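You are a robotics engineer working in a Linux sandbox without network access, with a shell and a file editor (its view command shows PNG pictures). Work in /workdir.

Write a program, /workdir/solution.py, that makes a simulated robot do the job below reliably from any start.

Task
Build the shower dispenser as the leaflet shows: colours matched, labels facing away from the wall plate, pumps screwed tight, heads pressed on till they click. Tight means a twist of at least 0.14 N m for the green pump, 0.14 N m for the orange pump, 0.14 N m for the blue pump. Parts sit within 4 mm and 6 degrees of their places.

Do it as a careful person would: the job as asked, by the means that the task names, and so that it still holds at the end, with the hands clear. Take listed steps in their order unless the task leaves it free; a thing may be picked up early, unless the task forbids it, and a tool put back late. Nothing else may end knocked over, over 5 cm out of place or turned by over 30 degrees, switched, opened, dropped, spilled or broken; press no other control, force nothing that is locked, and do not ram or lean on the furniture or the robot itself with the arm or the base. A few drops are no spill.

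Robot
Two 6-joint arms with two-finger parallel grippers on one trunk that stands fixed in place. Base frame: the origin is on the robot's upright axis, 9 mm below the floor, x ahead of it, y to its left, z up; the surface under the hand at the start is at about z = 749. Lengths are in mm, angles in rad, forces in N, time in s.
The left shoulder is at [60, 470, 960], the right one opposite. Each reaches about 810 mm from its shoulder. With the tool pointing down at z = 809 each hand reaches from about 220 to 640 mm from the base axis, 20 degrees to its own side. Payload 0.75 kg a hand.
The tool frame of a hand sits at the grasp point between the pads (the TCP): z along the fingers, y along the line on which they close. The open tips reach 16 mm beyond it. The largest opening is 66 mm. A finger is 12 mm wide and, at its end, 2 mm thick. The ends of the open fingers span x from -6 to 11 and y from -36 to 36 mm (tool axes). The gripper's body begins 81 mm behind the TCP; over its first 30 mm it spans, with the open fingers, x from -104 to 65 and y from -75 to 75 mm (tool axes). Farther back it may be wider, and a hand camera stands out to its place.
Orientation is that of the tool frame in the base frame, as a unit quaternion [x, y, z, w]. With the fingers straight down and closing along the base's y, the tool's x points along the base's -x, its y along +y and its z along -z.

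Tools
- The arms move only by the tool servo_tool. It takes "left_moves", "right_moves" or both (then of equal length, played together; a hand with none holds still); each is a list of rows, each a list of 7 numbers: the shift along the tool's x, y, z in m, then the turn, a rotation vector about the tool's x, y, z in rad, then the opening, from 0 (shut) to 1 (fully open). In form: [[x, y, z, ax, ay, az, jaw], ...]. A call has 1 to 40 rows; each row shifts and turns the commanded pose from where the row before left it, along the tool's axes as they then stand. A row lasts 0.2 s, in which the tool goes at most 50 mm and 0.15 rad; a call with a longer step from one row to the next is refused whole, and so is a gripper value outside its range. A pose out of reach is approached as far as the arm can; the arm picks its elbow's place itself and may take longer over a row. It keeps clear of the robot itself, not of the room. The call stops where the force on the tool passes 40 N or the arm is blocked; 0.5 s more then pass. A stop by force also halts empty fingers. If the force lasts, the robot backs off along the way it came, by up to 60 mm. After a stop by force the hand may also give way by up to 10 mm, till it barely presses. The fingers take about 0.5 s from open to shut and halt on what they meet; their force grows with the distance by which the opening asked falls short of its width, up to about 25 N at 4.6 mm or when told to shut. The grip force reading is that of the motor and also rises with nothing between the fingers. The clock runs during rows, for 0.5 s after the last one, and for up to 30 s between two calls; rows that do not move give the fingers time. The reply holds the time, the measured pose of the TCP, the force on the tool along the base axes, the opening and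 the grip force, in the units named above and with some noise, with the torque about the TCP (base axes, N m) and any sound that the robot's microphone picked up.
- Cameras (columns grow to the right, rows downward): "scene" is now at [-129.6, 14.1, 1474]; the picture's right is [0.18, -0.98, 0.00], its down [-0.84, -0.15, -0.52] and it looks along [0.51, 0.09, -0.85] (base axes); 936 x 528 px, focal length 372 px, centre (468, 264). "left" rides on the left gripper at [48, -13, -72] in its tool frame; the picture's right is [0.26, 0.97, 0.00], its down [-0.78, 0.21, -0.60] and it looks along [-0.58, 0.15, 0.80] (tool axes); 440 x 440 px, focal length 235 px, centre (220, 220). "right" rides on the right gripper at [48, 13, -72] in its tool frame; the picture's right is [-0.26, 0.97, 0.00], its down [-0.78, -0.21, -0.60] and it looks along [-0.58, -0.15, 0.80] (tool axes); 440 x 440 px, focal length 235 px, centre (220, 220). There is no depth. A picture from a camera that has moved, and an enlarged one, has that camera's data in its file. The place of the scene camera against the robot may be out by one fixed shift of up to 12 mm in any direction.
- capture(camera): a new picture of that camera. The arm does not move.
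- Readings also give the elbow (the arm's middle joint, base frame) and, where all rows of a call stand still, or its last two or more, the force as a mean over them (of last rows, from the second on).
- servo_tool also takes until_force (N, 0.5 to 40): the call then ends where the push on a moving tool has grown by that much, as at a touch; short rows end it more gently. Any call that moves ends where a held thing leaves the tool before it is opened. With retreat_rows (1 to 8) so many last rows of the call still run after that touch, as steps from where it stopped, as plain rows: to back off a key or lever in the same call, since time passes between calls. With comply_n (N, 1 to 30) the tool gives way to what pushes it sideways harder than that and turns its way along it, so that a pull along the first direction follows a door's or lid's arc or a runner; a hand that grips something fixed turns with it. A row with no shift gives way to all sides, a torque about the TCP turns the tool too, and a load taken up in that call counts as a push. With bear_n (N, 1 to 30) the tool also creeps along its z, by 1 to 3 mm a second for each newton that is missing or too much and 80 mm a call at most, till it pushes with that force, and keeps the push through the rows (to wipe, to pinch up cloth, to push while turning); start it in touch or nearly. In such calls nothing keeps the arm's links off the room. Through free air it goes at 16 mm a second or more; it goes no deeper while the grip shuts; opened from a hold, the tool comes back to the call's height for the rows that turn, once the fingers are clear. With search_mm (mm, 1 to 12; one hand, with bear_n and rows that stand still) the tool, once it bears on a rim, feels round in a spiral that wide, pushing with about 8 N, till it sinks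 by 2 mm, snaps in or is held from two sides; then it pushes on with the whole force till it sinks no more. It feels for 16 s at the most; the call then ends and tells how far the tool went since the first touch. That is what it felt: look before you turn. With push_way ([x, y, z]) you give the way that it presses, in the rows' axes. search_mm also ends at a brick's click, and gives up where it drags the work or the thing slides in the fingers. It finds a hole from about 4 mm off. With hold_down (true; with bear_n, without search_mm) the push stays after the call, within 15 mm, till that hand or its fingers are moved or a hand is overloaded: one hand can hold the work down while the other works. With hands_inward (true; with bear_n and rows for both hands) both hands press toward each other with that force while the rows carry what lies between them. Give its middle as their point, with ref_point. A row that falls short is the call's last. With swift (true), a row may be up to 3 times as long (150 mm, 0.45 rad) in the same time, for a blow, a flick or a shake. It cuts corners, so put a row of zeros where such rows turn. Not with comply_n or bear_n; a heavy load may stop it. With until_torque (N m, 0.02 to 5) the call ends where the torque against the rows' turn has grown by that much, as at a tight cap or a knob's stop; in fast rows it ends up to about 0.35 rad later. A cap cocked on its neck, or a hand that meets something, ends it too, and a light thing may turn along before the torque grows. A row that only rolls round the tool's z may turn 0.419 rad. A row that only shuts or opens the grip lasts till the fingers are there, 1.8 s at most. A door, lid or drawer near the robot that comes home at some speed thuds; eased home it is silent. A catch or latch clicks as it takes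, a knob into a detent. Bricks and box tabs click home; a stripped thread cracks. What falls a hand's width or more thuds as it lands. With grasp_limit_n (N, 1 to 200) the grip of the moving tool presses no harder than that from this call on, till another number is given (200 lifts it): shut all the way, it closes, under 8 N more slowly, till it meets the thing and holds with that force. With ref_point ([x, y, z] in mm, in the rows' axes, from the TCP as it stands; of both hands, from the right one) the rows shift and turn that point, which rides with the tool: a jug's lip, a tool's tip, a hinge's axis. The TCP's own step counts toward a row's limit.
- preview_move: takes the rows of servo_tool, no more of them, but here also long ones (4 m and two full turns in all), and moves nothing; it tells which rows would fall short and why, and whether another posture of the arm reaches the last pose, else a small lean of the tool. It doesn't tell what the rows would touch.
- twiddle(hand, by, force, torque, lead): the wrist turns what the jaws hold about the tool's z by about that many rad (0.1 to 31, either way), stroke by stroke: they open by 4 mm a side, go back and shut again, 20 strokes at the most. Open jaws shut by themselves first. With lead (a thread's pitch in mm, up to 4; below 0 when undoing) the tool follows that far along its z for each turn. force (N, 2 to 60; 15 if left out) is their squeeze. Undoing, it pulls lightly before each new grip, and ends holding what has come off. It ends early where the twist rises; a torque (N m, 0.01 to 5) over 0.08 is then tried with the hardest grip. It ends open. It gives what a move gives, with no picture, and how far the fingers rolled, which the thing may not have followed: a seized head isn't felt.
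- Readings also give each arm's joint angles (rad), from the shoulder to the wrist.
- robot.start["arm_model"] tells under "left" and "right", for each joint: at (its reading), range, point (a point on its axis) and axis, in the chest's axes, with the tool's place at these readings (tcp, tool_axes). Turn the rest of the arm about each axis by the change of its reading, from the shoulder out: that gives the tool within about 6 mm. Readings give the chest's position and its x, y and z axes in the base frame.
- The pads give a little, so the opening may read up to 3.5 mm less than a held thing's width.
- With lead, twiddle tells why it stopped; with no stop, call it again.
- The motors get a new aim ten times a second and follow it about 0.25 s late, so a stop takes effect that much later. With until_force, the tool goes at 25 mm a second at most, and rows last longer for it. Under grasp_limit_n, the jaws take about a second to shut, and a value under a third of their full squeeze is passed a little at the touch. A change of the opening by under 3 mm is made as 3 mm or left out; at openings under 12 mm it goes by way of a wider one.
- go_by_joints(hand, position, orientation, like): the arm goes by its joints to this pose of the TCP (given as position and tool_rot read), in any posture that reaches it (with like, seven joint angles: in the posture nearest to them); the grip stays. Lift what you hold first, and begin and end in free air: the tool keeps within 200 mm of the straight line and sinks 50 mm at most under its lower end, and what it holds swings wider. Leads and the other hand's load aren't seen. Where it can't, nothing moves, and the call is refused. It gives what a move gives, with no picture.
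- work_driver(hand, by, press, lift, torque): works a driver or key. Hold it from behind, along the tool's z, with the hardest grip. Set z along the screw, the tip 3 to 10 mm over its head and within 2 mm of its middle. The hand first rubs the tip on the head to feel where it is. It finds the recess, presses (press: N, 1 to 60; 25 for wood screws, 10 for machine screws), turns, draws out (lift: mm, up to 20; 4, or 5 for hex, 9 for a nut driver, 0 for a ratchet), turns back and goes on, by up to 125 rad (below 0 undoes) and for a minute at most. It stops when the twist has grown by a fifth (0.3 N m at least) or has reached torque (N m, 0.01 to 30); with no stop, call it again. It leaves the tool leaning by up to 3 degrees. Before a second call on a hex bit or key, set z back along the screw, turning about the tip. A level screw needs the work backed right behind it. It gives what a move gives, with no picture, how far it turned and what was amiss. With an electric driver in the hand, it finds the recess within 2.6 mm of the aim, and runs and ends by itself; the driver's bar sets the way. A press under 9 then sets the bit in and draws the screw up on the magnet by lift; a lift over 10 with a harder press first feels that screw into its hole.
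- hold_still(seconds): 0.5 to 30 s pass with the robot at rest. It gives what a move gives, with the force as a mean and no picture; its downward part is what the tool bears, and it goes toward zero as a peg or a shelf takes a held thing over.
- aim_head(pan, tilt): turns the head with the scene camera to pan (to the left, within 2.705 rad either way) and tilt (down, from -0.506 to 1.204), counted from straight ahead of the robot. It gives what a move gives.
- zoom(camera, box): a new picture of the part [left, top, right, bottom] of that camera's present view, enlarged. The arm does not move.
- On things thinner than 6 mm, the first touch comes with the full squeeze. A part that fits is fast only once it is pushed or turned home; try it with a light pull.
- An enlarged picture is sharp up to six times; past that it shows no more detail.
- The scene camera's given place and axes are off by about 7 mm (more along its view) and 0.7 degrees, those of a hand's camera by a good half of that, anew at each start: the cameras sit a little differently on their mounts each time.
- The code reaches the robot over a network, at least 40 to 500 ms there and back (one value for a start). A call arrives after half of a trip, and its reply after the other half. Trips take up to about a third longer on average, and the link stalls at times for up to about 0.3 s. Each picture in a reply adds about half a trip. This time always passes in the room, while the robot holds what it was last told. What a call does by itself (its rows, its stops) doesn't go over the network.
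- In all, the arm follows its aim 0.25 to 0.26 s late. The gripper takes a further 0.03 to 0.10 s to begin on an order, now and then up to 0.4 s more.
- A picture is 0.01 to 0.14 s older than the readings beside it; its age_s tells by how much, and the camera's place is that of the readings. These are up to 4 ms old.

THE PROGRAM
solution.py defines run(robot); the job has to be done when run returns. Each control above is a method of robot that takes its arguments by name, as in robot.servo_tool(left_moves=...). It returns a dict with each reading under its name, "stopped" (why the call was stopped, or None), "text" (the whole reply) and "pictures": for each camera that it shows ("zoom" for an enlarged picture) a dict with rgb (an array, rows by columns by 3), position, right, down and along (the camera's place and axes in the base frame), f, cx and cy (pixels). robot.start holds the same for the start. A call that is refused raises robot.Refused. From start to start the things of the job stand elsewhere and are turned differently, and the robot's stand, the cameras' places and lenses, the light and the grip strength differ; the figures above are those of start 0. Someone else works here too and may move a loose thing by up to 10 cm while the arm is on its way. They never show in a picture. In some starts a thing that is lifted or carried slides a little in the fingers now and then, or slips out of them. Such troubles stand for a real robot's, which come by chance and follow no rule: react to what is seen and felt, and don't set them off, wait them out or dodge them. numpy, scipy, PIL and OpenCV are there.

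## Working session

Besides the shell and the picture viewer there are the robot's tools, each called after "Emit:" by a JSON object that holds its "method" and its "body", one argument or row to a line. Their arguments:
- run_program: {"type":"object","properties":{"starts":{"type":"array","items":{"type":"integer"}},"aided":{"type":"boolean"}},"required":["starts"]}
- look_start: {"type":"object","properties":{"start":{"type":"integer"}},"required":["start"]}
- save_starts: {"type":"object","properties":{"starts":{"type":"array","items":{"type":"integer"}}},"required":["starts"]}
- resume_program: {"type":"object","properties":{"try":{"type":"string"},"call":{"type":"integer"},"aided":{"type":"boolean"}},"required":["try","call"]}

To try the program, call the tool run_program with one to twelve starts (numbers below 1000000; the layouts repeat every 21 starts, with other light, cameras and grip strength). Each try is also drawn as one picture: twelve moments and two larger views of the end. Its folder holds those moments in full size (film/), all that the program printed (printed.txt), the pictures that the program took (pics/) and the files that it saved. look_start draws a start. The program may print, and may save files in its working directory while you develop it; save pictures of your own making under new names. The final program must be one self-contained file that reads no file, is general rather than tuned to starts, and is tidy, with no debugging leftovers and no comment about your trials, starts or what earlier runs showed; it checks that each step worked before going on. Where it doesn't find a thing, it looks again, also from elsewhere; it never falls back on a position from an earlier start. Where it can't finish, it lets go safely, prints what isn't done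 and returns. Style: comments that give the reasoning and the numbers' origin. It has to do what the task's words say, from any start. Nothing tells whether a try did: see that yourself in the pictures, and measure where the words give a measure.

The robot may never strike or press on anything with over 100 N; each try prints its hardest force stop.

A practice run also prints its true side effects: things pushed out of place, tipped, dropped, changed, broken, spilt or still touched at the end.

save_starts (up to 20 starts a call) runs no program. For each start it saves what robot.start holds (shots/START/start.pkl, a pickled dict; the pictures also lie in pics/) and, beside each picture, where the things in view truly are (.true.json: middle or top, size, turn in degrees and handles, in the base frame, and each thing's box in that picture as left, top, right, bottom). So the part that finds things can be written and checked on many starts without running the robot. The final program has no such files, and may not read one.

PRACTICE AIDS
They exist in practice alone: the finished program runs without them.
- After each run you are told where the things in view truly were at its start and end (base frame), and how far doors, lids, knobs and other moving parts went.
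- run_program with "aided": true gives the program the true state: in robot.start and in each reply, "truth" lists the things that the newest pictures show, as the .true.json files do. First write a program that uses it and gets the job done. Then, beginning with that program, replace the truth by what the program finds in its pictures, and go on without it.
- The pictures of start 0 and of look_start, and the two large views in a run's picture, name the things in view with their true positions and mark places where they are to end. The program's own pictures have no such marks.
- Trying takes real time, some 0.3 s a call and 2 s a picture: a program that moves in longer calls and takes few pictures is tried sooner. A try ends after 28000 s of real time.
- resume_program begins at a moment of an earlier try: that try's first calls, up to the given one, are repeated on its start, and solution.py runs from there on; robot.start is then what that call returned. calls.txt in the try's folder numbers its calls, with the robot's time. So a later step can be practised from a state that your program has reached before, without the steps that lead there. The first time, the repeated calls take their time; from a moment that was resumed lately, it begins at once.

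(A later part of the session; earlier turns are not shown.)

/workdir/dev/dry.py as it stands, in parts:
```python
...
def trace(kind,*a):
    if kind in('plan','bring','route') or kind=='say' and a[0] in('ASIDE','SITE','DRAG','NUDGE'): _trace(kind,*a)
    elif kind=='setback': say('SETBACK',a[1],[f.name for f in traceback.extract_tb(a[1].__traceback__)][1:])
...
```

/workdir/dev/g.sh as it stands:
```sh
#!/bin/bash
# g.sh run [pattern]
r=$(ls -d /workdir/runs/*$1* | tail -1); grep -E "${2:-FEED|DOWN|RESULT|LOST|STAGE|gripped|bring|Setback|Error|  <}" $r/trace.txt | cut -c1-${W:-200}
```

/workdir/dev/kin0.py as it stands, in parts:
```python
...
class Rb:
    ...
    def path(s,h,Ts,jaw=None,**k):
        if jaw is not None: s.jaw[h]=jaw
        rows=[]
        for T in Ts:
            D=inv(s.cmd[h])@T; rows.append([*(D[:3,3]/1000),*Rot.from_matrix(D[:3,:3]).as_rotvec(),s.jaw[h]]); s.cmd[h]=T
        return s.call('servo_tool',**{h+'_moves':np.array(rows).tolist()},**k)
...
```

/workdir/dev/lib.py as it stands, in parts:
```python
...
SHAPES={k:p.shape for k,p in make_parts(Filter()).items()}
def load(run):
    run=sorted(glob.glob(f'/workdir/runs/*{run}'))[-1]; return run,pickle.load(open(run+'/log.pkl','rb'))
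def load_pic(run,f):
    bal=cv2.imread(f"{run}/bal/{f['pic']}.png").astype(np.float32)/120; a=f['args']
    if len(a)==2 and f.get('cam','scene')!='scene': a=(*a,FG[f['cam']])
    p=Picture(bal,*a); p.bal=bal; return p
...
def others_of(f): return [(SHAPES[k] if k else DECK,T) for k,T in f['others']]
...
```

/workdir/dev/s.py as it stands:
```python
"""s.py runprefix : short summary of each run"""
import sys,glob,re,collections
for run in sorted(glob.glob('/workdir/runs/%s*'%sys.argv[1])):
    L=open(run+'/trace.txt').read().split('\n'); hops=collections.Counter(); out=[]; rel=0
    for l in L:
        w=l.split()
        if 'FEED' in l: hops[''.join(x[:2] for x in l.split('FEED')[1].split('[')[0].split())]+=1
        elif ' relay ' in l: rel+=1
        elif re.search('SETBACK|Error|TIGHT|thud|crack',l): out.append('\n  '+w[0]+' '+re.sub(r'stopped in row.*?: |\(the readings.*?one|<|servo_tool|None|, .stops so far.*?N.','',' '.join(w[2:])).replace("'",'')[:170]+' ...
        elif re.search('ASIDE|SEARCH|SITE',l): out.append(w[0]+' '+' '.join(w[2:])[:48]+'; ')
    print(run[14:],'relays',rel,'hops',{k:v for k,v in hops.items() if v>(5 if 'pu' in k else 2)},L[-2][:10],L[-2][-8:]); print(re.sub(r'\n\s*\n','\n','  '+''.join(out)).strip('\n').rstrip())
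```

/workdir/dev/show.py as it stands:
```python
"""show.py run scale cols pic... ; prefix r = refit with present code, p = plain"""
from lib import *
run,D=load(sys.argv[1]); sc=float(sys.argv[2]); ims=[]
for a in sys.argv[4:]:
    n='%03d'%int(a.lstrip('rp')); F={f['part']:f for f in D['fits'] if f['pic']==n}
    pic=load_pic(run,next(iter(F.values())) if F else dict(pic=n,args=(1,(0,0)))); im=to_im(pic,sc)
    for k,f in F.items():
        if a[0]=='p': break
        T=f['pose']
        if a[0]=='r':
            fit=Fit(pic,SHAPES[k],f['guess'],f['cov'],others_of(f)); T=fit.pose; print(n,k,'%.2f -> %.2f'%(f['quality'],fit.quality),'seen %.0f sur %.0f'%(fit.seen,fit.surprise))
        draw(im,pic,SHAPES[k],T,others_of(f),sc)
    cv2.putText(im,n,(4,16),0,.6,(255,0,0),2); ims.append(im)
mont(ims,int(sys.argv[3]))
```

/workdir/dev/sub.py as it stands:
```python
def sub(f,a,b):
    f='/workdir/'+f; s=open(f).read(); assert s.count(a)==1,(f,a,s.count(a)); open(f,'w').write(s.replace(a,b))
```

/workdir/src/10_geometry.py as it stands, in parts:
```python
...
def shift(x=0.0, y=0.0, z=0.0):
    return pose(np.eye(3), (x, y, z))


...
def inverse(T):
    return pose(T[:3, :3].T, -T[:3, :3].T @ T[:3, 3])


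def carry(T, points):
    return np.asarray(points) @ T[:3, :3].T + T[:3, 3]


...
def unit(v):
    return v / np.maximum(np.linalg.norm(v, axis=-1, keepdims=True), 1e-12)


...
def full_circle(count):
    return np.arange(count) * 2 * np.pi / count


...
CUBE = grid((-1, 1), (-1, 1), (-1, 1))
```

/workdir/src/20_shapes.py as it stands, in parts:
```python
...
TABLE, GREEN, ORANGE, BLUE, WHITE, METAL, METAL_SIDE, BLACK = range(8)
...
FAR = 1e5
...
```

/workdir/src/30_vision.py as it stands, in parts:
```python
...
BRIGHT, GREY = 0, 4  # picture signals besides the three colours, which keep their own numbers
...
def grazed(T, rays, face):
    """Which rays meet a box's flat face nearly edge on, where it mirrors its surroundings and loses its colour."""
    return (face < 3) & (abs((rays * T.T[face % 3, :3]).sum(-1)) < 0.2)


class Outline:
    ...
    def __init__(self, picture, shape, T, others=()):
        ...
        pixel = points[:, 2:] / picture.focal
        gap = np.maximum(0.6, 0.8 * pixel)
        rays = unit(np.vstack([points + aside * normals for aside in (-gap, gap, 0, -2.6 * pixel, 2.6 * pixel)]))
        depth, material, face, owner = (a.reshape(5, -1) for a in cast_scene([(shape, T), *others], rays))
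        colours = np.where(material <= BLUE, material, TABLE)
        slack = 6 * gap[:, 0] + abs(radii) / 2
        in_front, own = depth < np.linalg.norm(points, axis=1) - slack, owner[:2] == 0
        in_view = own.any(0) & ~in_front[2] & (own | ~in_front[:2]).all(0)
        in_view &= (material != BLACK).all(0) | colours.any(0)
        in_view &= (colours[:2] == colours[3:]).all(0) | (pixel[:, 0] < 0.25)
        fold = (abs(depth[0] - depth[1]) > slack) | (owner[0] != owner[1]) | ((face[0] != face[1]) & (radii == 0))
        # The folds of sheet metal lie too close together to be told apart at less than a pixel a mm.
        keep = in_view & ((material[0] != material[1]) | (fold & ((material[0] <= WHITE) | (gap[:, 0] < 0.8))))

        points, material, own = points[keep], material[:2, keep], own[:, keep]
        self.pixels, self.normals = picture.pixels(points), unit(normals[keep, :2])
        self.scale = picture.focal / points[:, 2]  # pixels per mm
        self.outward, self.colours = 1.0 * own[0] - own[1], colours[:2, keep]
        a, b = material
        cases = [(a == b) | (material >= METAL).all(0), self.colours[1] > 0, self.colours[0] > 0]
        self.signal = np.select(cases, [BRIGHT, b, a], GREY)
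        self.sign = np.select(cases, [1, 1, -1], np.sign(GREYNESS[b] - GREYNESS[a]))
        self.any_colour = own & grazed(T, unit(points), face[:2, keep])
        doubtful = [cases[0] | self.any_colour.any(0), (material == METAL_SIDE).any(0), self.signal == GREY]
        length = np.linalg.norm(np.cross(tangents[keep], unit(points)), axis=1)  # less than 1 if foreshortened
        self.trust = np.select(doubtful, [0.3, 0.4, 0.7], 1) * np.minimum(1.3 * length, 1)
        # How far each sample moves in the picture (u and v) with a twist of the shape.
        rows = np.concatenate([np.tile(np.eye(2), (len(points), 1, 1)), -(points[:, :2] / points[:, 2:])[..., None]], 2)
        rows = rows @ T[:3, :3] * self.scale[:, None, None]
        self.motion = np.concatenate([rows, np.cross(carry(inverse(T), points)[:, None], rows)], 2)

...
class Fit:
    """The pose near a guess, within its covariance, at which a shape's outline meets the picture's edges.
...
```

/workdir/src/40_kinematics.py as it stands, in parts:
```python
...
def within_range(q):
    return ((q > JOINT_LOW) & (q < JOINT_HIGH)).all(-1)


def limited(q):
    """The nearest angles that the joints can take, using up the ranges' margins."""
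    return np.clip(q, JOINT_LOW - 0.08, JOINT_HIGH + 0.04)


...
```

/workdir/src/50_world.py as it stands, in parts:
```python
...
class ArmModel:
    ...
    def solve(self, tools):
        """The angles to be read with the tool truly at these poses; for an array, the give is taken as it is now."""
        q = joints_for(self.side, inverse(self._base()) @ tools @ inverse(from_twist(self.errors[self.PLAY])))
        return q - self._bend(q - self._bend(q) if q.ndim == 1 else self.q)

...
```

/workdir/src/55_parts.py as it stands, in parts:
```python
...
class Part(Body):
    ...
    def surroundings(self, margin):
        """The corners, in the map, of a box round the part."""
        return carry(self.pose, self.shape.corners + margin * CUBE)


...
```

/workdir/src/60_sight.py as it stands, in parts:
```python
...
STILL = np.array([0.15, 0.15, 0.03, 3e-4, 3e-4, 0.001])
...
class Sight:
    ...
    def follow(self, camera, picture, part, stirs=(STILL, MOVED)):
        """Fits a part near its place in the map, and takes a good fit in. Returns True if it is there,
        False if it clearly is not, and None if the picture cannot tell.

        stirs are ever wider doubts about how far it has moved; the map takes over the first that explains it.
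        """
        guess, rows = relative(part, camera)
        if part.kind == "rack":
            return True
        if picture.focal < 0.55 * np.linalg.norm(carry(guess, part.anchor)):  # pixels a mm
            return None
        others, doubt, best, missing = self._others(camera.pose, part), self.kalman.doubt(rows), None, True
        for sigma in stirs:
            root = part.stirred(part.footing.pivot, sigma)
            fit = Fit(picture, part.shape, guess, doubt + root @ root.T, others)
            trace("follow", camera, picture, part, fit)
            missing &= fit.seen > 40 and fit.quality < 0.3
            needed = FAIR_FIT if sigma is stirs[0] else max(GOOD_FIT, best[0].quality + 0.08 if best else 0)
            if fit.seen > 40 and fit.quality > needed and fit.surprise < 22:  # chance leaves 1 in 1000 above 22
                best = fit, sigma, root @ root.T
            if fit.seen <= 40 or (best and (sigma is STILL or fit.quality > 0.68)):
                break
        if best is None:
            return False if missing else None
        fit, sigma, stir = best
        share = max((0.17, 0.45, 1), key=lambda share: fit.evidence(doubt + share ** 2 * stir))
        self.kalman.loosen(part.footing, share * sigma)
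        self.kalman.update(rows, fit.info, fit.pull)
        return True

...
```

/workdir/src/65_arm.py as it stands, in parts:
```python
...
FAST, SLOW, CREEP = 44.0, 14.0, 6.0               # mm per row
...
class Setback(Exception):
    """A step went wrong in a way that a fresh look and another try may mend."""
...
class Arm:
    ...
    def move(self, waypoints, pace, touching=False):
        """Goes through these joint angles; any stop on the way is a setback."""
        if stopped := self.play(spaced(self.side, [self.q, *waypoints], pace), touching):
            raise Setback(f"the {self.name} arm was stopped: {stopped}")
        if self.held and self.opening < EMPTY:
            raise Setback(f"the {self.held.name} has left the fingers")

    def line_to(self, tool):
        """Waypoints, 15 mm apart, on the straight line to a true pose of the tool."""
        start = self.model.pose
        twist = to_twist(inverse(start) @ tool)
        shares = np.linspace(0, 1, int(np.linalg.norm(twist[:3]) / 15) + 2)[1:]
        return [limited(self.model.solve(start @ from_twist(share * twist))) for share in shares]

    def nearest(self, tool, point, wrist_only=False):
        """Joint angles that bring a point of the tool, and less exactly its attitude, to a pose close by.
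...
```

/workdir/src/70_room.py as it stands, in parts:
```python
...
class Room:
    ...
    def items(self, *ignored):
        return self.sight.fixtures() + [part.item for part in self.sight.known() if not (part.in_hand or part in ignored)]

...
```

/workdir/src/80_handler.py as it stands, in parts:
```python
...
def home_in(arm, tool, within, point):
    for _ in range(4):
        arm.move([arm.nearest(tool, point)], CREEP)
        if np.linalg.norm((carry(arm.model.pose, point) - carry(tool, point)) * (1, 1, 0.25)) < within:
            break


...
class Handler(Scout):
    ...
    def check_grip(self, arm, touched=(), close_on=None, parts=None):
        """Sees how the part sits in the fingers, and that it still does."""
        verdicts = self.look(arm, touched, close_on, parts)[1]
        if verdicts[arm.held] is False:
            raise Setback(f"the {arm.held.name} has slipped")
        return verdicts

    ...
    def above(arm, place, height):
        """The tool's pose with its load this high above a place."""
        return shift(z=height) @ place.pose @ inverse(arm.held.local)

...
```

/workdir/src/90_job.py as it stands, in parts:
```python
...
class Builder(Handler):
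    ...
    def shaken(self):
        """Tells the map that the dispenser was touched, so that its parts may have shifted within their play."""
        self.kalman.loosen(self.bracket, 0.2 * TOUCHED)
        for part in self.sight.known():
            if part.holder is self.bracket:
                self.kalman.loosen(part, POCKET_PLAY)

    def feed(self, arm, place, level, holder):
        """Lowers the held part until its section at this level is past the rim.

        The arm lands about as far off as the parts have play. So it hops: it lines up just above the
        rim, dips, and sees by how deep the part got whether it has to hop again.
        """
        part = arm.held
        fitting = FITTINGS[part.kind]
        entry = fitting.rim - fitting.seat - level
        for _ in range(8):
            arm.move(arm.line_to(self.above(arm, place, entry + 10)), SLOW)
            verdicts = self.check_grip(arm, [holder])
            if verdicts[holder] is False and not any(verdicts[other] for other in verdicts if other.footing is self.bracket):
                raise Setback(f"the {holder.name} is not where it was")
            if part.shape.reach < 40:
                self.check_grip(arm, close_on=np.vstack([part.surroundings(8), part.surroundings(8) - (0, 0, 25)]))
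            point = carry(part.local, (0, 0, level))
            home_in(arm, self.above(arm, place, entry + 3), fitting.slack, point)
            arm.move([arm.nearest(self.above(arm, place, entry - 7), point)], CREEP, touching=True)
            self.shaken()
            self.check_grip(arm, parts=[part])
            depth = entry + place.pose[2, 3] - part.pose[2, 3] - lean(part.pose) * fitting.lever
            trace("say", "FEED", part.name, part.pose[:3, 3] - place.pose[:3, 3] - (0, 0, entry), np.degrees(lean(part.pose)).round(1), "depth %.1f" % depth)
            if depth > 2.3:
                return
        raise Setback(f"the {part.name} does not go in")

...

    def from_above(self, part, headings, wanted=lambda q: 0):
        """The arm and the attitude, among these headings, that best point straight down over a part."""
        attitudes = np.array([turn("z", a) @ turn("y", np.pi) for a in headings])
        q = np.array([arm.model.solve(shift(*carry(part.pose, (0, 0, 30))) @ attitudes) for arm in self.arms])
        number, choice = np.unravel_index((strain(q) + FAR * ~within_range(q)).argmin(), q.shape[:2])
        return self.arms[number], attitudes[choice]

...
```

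View /workdir/pics/m.png

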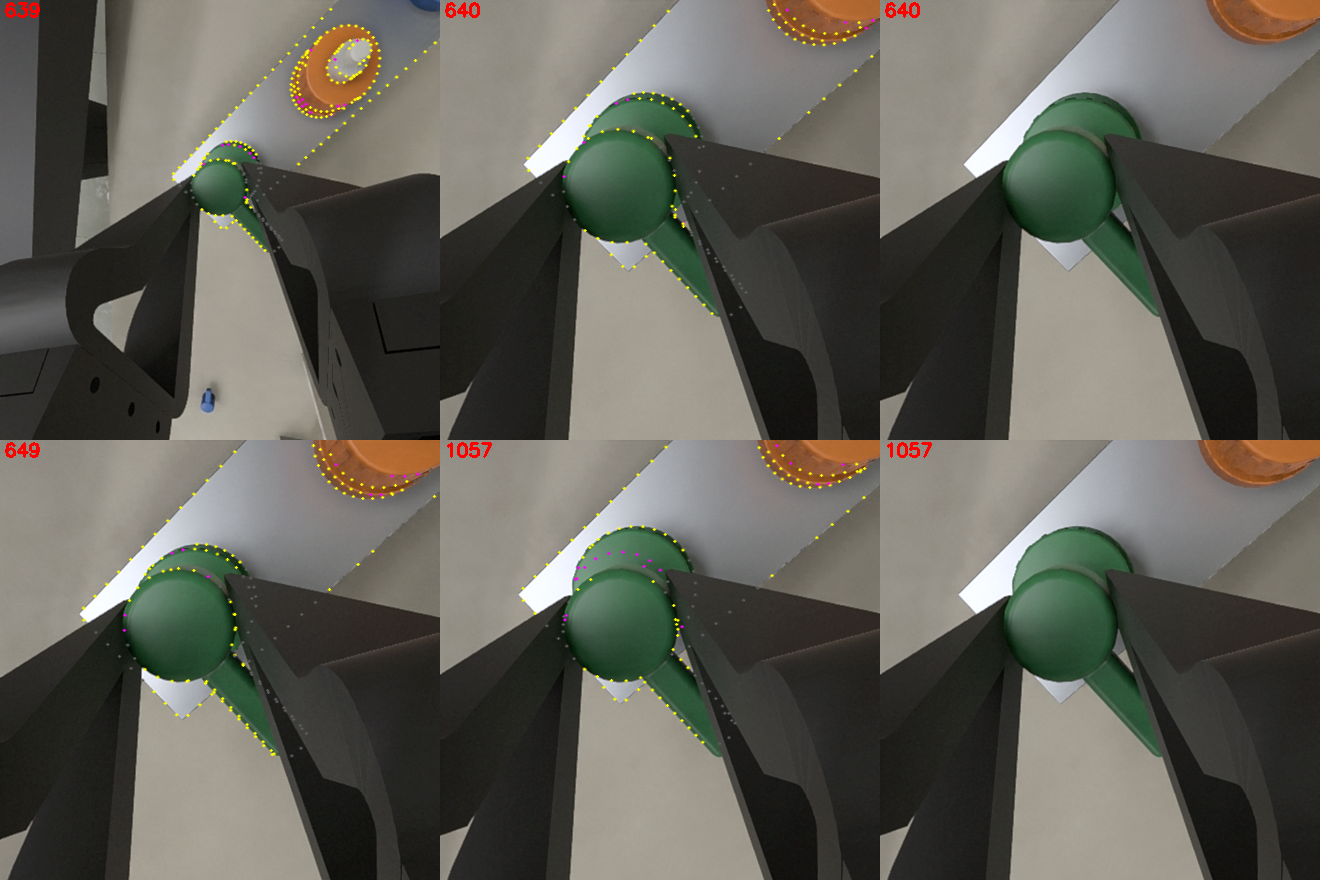

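```bash
cd /workdir && python3 dev/s.py 034 | grep hops; python3 dev/s.py 035 | grep hops; for r in 034_start0 034_start9 035_start3 035_start4; do echo $r; grep -E "FEED (green|orange|blue) (collar|pump)|RESULT.*(collar|pump)" runs/$r/trace.txt | awk '{ $1="";$2=""; print}' | sed 's/FEED //; s/depth/d/; s/RESULT/R/; s/green/g/; s/orange/o/; s/blue/b/' | tr -s ' ' | tr '\n' ';' ; echo; done
```

```text
034_start0 relays 6 hops {'grpu': 8} 828  1581   cpu 101
034_start9 relays 3 hops {'orco': 5} 743  1164  y cpu 92
035_start1 relays 0 hops {}  34    87  y cpu 31
035_start2 relays 0 hops {}  34    98  y cpu 32
035_start3 relays 12 hops {'grhe': 43, 'orhe': 4} 1246  1940  cpu 141
035_start4 relays 3 hops {} 629  1149  y cpu 93
034_start0
 g collar [ 2.1 -0.4 -6.3] 1.2 d 6.0; R g collar [-0.8 -0.9 -0.6 0.1 0.9 -0. ]; o collar [ 0.2 0.7 -5.9] 1.3 d 5.6; R o collar [-0.4 0.3 -0.4 -0.3 1.2 0. ]; b collar [ 1.9 -1.9 0.5] 0.7 d -0.6; b collar [ 0.3 -1. -7.6] 0.3 d 7.5; R b collar [-0.5 0. -0.6 -0.2 1.8 0. ]; g pump [ 0.5 -1.4 -7. ] 1.3 d 6.7; g pump [ 1.1 1.2 -4.8] 1.1 d 4.6; g pump [0.5 2.4 0.9] 0.7 d -1.0; g pump [2.6 3.4 1.7] 1.6 d -2.0; g pump [0.9 2. 1.5] 0.7 d -1.7; g pump [1.6 2.3 1.2] 1.3 d -1.4; g pump [1.3 0.9 0.7] 0.9 d -0.9; g pump [ 0.2 1.3 -4.7] 1.9 d 4.3; R g pump [-1.6 -1. 0.8 0.1 -0.2 0. ]; o pump [ 1.6 0.8 -3.9] 1.1 d 3.6; o pump [ 1.6 0.1 -4.9] 1.0 d 4.7; o pump [ 1. 0.9 -6. ] 0.6 d 5.8; R o pump [ 0.1 -1.4 0.7 -0.3 0.4 -0. ]; b pump [ 1.5 -0.8 -4.1] 1.8 d 3.8; b pump [-0.8 1. -7.2] 1.9 d 6.8; b pump [ 2.4 -1. 0.6] 4.1 d -1.4; b pump [ 1.6 -2.5 0.8] 0.8 d -0.9; b pump [ 0. -0.8 -4.5] 2.9 d 3.9; R b pump [-0.4 -0.3 0.5 0.3 -0.6 -0. ];
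034_start9
 g collar [-0.8 0.5 -5.8] 0.7 d 5.6; R g collar [ 0.8 0.2 -0.7 -0.7 -0.3 -0. ]; o collar [-0.1 -2.2 0. ] 0.5 d -0.1; o collar [ 0.6 -0.3 0.4] 1.0 d -0.6; o collar [ 0.3 -2.2 -0.1] 0.3 d 0.0; o collar [ 0.2 -0.5 0.3] 0.9 d -0.5; o collar [-0.5 0.8 -6. ] 1.4 d 5.7; R o collar [ 0.1 -0.2 -0.7 0.1 0.6 -0. ]; b collar [ 0.1 0.9 -9.1] 0.9 d 8.9; R b collar [ 0.3 -0.3 -1. -0.1 0.5 -0. ]; g pump [-0.2 -0.2 -4.8] 1.0 d 4.6; g pump [ 0. 0.1 -6.9] 0.3 d 6.8; g pump [-0.7 0.4 -5.4] 0.4 d 5.4; R g pump [-0.8 0.1 0.6 0.3 0.6 0. ]; o pump [-0.2 -1.5 -6.2] 1.3 d 5.9; o pump [-0.2 -0.6 -8.7] 0.3 d 8.6; o pump [ 2.2 1.5 -0.3] 0.4 d 0.2; o pump [-0.5 0.5 -6.4] 0.8 d 6.2; R o pump [-0.7 0.6 -0.4 -0.2 -0.3 -0. ]; b pump [-0.5 -0.8 -6.3] 0.2 d 6.2; b pump [-1.2 1.5 -6.5] 0.2 d 6.4; b pump [ 1.9 0.6 -0.2] 1.1 d -0.1; b pump [ 0. 1.5 -6.2] 0.3 d 6.1; R b pump [-0.6 -1.4 -0.8 -0.1 -0.8 0. ];
035_start3
 g collar [ 1.3 -2.2 0.7] 0.8 d -0.8; g collar [-0.5 0.2 -7.3] 0.4 d 7.2; R g collar [ 0.2 0.2 -1.6 0.2 -0.6 -0. ]; o collar [ 0.6 -0.3 -7.8] 2.1 d 7.4; R o collar [ 0.6 -0. -1.5 -0.3 0.7 -0. ]; b collar [ 0.8 -1.2 -0.9] 7.2 d -0.6; b collar [ 0.1 0. -6.7] 0.3 d 6.6; R b collar [-0.1 0.2 -1.8 -0.1 0. -0. ]; g pump [-1.7 -1.3 -5.7] 1.3 d 5.4; g pump [-0.6 0.4 -7.1] 0.9 d 6.9; g pump [-1. 0.2 -5.1] 0.3 d 5.1; R g pump [-0.6 -0.3 1.7 0.4 1.3 -0. ]; o pump [ 1.3 -0.9 -3.7] 1.0 d 3.5; o pump [-0. 0.4 -4.5] 0.7 d 4.4; o pump [1.2 1.3 0.4] 1.7 d -0.8; o pump [1.3 1.9 0.2] 0.6 d -0.4; o pump [-0.3 0. -6.3] 0.4 d 6.2; R o pump [ 0.3 -1. 0.1 0.4 -0.7 -0. ]; b pump [ 0.1 0.7 -5.3] 0.2 d 5.2; b pump [ 0.5 -0.2 -5. ] 0.2 d 4.9; b pump [ 0.2 -0.2 -5.8] 0.2 d 5.8; R b pump [-0. -0. -0.9 0.3 1.1 0. ];
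035_start4
 g collar [ 0.1 0.8 -5.5] 0.4 d 5.4; R g collar [ 0.2 0.4 -1.3 -0.7 -0.3 -0. ]; o collar [ 0.2 -1.7 -3.8] 1.3 d 3.6; R o collar [ 0.2 0.5 -0.9 0.1 -0.5 -0. ]; b collar [ 0.3 -1.3 -2.2] 1.6 d 1.8; b collar [ 0.1 -1.4 -2.8] 0.7 d 2.7; R b collar [-0.7 0. -0.4 -0.2 0.9 -0. ]; g pump [ 0.1 0.2 -5.6] 0.3 d 5.6; g pump [ 0.6 -0.4 -4.8] 0.6 d 4.6; g pump [ 0.5 0.3 -6.3] 0.7 d 6.2; R g pump [ 0.4 -0.3 1.4 -0.3 0.6 0. ]; o pump [ 1.6 0.2 -5.6] 0.8 d 5.4; o pump [-0.4 0.6 -7.2] 0.4 d 7.1; o pump [-0.7 -0.3 -6.2] 0.3 d 6.2; R o pump [-0.5 -0.3 -0.6 -0.5 1.2 -0. ]; b pump [ 0.2 -0.4 -5.2] 0.2 d 5.1; b pump [-0.7 0.4 -5.6] 0.5 d 5.5; b pump [ 0.7 0.2 -5.8] 0.4 d 5.7; R b pump [-0.8 1.1 2.1 0.9 0.1 0. ];
```

```bash
cd /workdir/dev && W=170 ./g.sh 035_start4 "." | awk '$1>=310 && $1<=322' | grep -v " mv "; python3 show.py 035_start4 1.5 2 r317 p317
```

```text
312   535  gripped orange pump 33.0 of 34 force 24.8
314   537   look r opu:0.74 in hand [-0.8 -0.1 -0.1  0.2  0.   0.2]
314   537  bring orange pump GOAL [ 296.2 -119.2  888.5] 150
317   545   look r bbo:0.58 br:0.40 br:0.37 pl:0.84 opu:0.30 opu:0.29 oco:0.54 bco:0.77 LOST ['opu'] in hand [-0.8 -0.1 -0.2  0.2  0.   0.2]
318   548 SETBACK the orange pump has slipped ['fit_pump', 'fit', 'feed', 'check_grip']
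318   548 STAGE setback cpu 62
319   549  bring orange pump relay [ 390.  -275.   763.4] 75
321   557   look r opu:0.61 opu:0.61 bpu:0.71 in hand [-0.8 -0.1 -0.1  0.1  0.5 -0.3]
317 ('bottle', 3) 0.58 -> 0.58 seen 54 sur 0
317 ('bracket', 5) 0.37 -> 0.37 seen 43 sur 1
317 ('plate', 5) 0.84 -> 0.84 seen 89 sur 0
317 ('pump', 2) 0.29 -> 0.29 seen 204 sur 0
317 ('collar', 2) 0.54 -> 0.51 seen 147 sur 0
317 ('collar', 3) 0.77 -> 0.77 seen 133 sur 0
317 ('bottle', 2) 0.55 -> 0.54 seen 34 sur 0
```

View /workdir/pics/m.png

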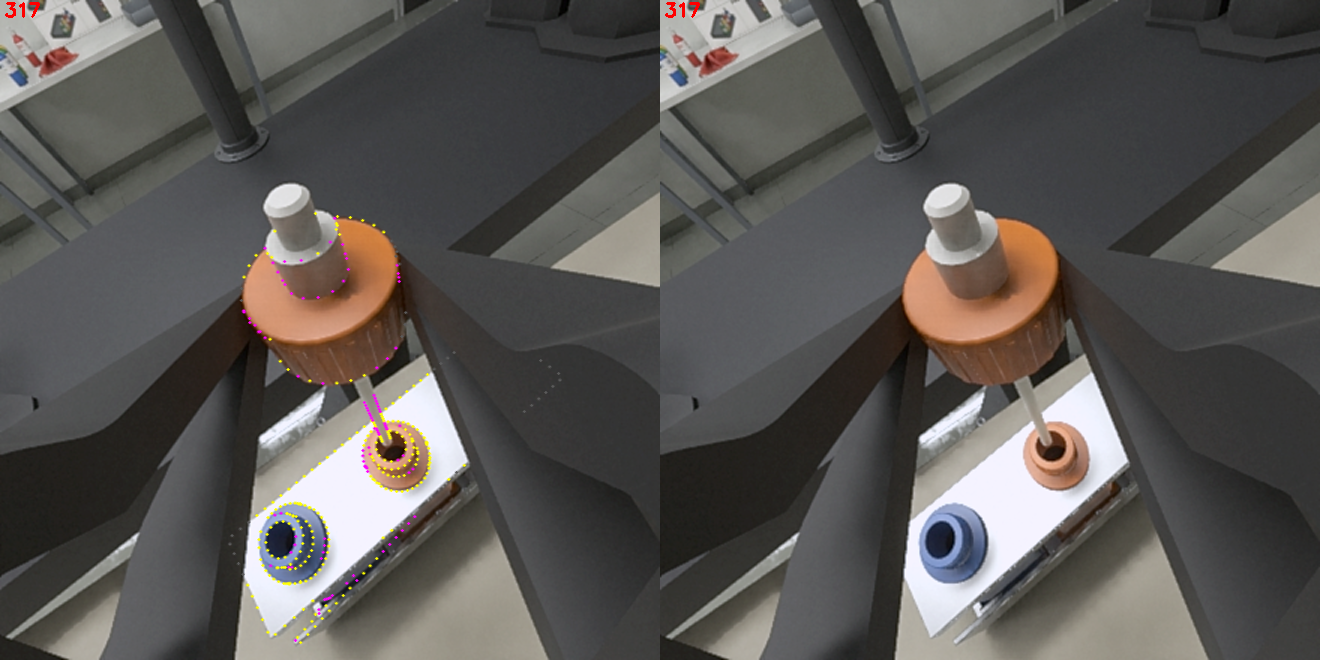

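```bash
cd /workdir && python3 - <<'E'
import sys; sys.path.insert(0,'/workdir/dev')
from sub import sub
sub('src/30_vision.py','''        in_view &= (material != BLACK).all(0) | colours.any(0)
''','''        in_view &= (material != BLACK).all(0) | colours.any(0) | (pixel[:, 0] < 0.6)
''')
sub('src/30_vision.py','''        cases = [(a == b) | (material >= METAL).all(0), self.colours[1] > 0, self.colours[0] > 0]
''','''        cases = [(a == b) | (material >= WHITE).all(0), self.colours[1] > 0, self.colours[0] > 0]
''')
sub('src/30_vision.py','''        self.any_colour = own & grazed(T, unit(points), face[:2, keep])
        doubtful = [cases[0] | self.any_colour.any(0), (material == METAL_SIDE).any(0), self.signal == GREY]
''','''        mirroring, white = own & grazed(T, unit(points), face[:2, keep]), own & (material == WHITE)
        self.any_colour = mirroring | (white & own.all(0))  # white takes on the colour next to it
        doubtful = [(a == b) | (material >= METAL).all(0) | mirroring.any(0), (material == METAL_SIDE).any(0),
                    ~self.colours.any(0)]
''')
E
cat > dev/refit.py <<'E'
"""refit.py kind held|all run... : quality before and after"""
from lib import *
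kinds=sys.argv[1].split(','); R=[]
for r in sys.argv[3:]:
    run,D=load(r); F={}
    for f in D['fits']:
        if f['part'][0] in kinds and f['seen']>40 and (sys.argv[2]=='all' or np.linalg.norm(f['guess'][:3,3])<115): F.setdefault((f['pic'],f['part']),f)
    pid=None
    for (n,k),f in F.items():
        if n!=pid: pic=load_pic(run,f); pid=n
        fit=Fit(pic,SHAPES[k],f['guess'],f['cov'],others_of(f)); R.append((f['quality'],fit.quality,f['surprise'],fit.surprise,r,n,k))
A=np.array([x[:4] for x in R]); np.set_printoptions(precision=2)
print(len(A)); print(np.percentile(A,[0,2,10,30,50,90,98],axis=0).T)
for x in sorted(R,key=lambda x:x[1])[:6]+sorted(R,key=lambda x:x[1]-x[0])[:3]: print(np.array(x[:4]),*x[4:])
E
cd dev; (python3 refit.py pump held 034_start0 034_start9 035_start3 035_start4 > /tmp/a.txt & python3 refit.py pump,bottle all 034_start9 035_start4; wait; cat /tmp/a.txt)
```

```text
495
[[0.25 0.39 0.52 0.67 0.74 0.83 0.85]
 [0.25 0.42 0.55 0.68 0.75 0.83 0.85]
 [0.   0.02 0.11 0.32 0.64 3.1  7.78]
 [0.   0.03 0.1  0.31 0.62 3.11 8.42]]
[0.25 0.25 2.6  2.59] 035_start4 119 ('bottle', 3)
[0.34 0.35 0.96 0.95] 035_start4 227 ('bottle', 3)
[0.45 0.37 1.89 1.  ] 035_start4 389 ('bottle', 3)
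[0.36 0.37 0.45 9.03] 034_start9 323 ('bottle', 2)
[0.38 0.37 1.07 0.38] 035_start4 031 ('bottle', 3)
[0.3  0.39 0.57 1.22] 035_start4 317 ('pump', 2)
[0.63 0.55 1.89 2.37] 035_start4 374 ('pump', 3)
[0.45 0.37 1.89 1.  ] 035_start4 389 ('bottle', 3)
[0.71 0.67 5.15 1.85] 035_start4 012 ('pump', 3)
137
[[0.28 0.35 0.41 0.54 0.62 0.77 0.8 ]
 [0.33 0.39 0.43 0.55 0.64 0.78 0.8 ]
 [0.   0.   0.03 0.13 0.32 1.86 3.99]
 [0.   0.   0.03 0.12 0.32 2.07 3.7 ]]
[0.28 0.33 1.04 0.38] 034_start0 353 ('pump', 2)
[0.4  0.38 0.58 0.51] 035_start3 319 ('pump', 1)
[0.37 0.38 3.91 3.79] 034_start0 439 ('pump', 3)
[0.3  0.39 0.57 1.22] 035_start4 317 ('pump', 2)
[0.37 0.39 1.73 3.36] 034_start0 434 ('pump', 3)
[0.35 0.4  0.73 0.65] 035_start4 347 ('pump', 2)
[0.55 0.51 0.29 0.07] 035_start4 389 ('pump', 3)
[0.4  0.38 0.58 0.51] 035_start3 319 ('pump', 1)
[0.66 0.64 0.32 0.42] 034_start9 046 ('pump', 2)
```

```bash
cd /workdir/dev && python3 show.py 034_start0 1.2 3 r353 r439 r434 | grep pump
```

```text
353 ('pump', 2) 0.29 -> 0.31 seen 189 sur 0
439 ('pump', 3) 0.38 -> 0.38 seen 168 sur 1
434 ('pump', 1) 0.76 -> 0.76 seen 181 sur 5
434 ('pump', 2) 0.73 -> 0.71 seen 125 sur 3
434 ('pump', 3) 0.40 -> 0.38 seen 178 sur 1
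```

View /workdir/pics/m.png

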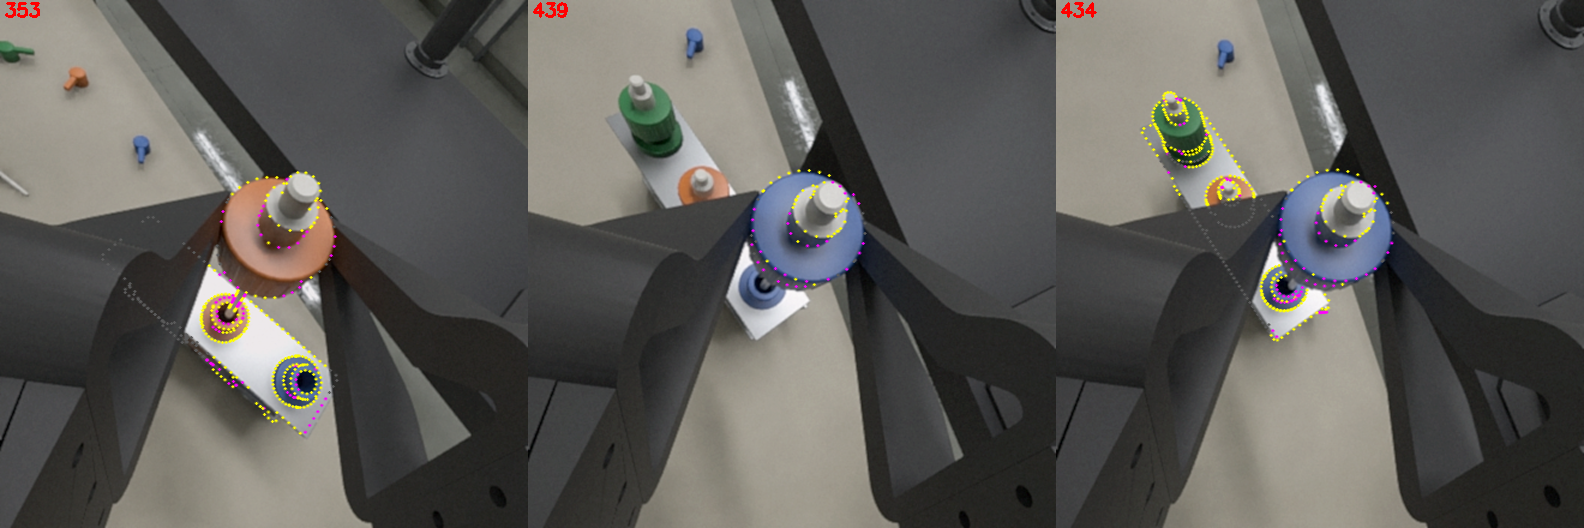

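```bash
cd /workdir && python3 - <<'E'
import sys; sys.path.insert(0,'/workdir/dev')
from sub import sub
sub('src/60_sight.py','''            trace("follow", camera, picture, part, fit)
''','''            if part.in_hand:
                fit.quality *= 1.25  # from so close, glints and the fingers' reflections spoil a fifth of the outline
            trace("follow", camera, picture, part, fit)
''')
sub('src/60_sight.py','''fit.seen > 40 and fit.quality < 0.3''','''fit.seen > 40 and fit.quality < 0.27''')
sub('src/60_sight.py','''(sigma is STILL or fit.quality > 0.68)''','''(sigma is STILL or fit.quality > 0.8)''')
sub('src/90_job.py','''        for _ in range(8):
            arm.move(arm.line_to(self.above(arm, place, entry + 10)), SLOW)
            verdicts = self.check_grip(arm, [holder])
            if verdicts[holder] is False and not any(verdicts[other] for other in verdicts if other.footing is self.bracket):
                raise Setback(f"the {holder.name} is not where it was")
            if part.shape.reach < 40:
                self.check_grip(arm, close_on=np.vstack([part.surroundings(8), part.surroundings(8) - (0, 0, 25)]))
            point = carry(part.local, (0, 0, level))
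            home_in(arm, self.above(arm, place, entry + 3), fitting.slack, point)
            arm.move([arm.nearest(self.above(arm, place, entry - 7), point)], CREEP, touching=True)
            self.shaken()
            self.check_grip(arm, parts=[part])
''','''        for hop in range(9):
            arm.move(arm.line_to(self.above(arm, place, entry + 10)), SLOW)
            if part.kind not in ("collar", "head"):
                self.look_ahead(arm, holder)
            elif hop % 2 == 0:
                self.look_from_beside(arm, place, entry, holder)
            # After three misses the map itself may be off, so the aim spirals outwards.
            nudge = shift(*0.25 * max(hop - 2, 0) * np.array([np.cos(2.4 * hop), np.sin(2.4 * hop)]))
            point = carry(part.local, (0, 0, level))
            home_in(arm, nudge @ self.above(arm, place, entry + 3), fitting.slack, point)
            arm.move([arm.nearest(nudge @ self.above(arm, place, entry - 7), point)], CREEP, touching=True)
            self.shaken()
            if fitting.lever:
                self.check_grip(arm, parts=[part])
''')
sub('src/90_job.py','''    def feed(self, arm, place, level, holder):
''','''    def look_ahead(self, arm, holder):
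        """Sees how the load sits in the fingers, and that the part that is to take it is still there."""
        verdicts = self.check_grip(arm, [holder])
        if verdicts[holder] is False and not any(verdicts[other] for other in verdicts if other.footing is self.bracket):
            raise Setback(f"the {holder.name} is not where it was")

    def look_from_beside(self, arm, place, entry, holder):
        """A small part hides the rim below it, which has its own colour, so the hand steps back to see both."""
        rim, hover = shift(z=entry) @ place.pose, self.above(arm, place, entry + 20)
        tools = np.array([shift(40 * np.cos(a), 40 * np.sin(a)) @ hover for a in full_circle(12)])
        low_in_picture = [unit((inverse(tool @ arm.camera.local) @ rim)[:3, 3])[1] for tool in tools]
        beside = tools[np.argmin(low_in_picture + FAR * ~within_range(arm.model.solve(tools)))]
        arm.move([limited(arm.model.solve(tool)) for tool in (hover, beside)], 2 * SLOW)
        self.look_ahead(arm, holder)
        self.check_grip(arm, close_on=np.vstack([arm.held.surroundings(4), carry(rim, 20 * CUBE - (0, 0, 20))]))
        arm.move([limited(arm.model.solve(self.above(arm, place, entry + height))) for height in (20, 10)], SLOW)

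    def feed(self, arm, place, level, holder):
''')
sub('src/90_job.py','''def from_above(self, part, headings, wanted=lambda q: 0):''','''def from_above(self, part, headings):''')
E
cat dev/e20.py; python3 dev/build.py dev/e20.py
```

```text
def experiment(robot):
    self=Builder(robot); self.persist('stock',self.take_stock)
    E={}
    for k,p in self.parts.items():
        t=_D['truth'].get(k)
        if t and p.known:
            per=180 if p.kind=='plate' else 360
            E[k]=np.r_[carry(p.pose,p.shape.middle)-t['centre'],0 if p.round else (np.degrees(heading(p.pose))-t['yaw']+per/2)%per-per/2,np.degrees(lean(p.pose))-t['tilt']]
        elif p.kind!='rack' or not p.known: say('ERR',p.name,p.known,p.pose[:3,3],t)
    e0=np.median(list(E.values()),0)
    for k,e in E.items():
        if abs(e-e0).max()>6: say('ERR',self.parts[k].name,e-e0,_D['truth'][k])
2542 lines
```

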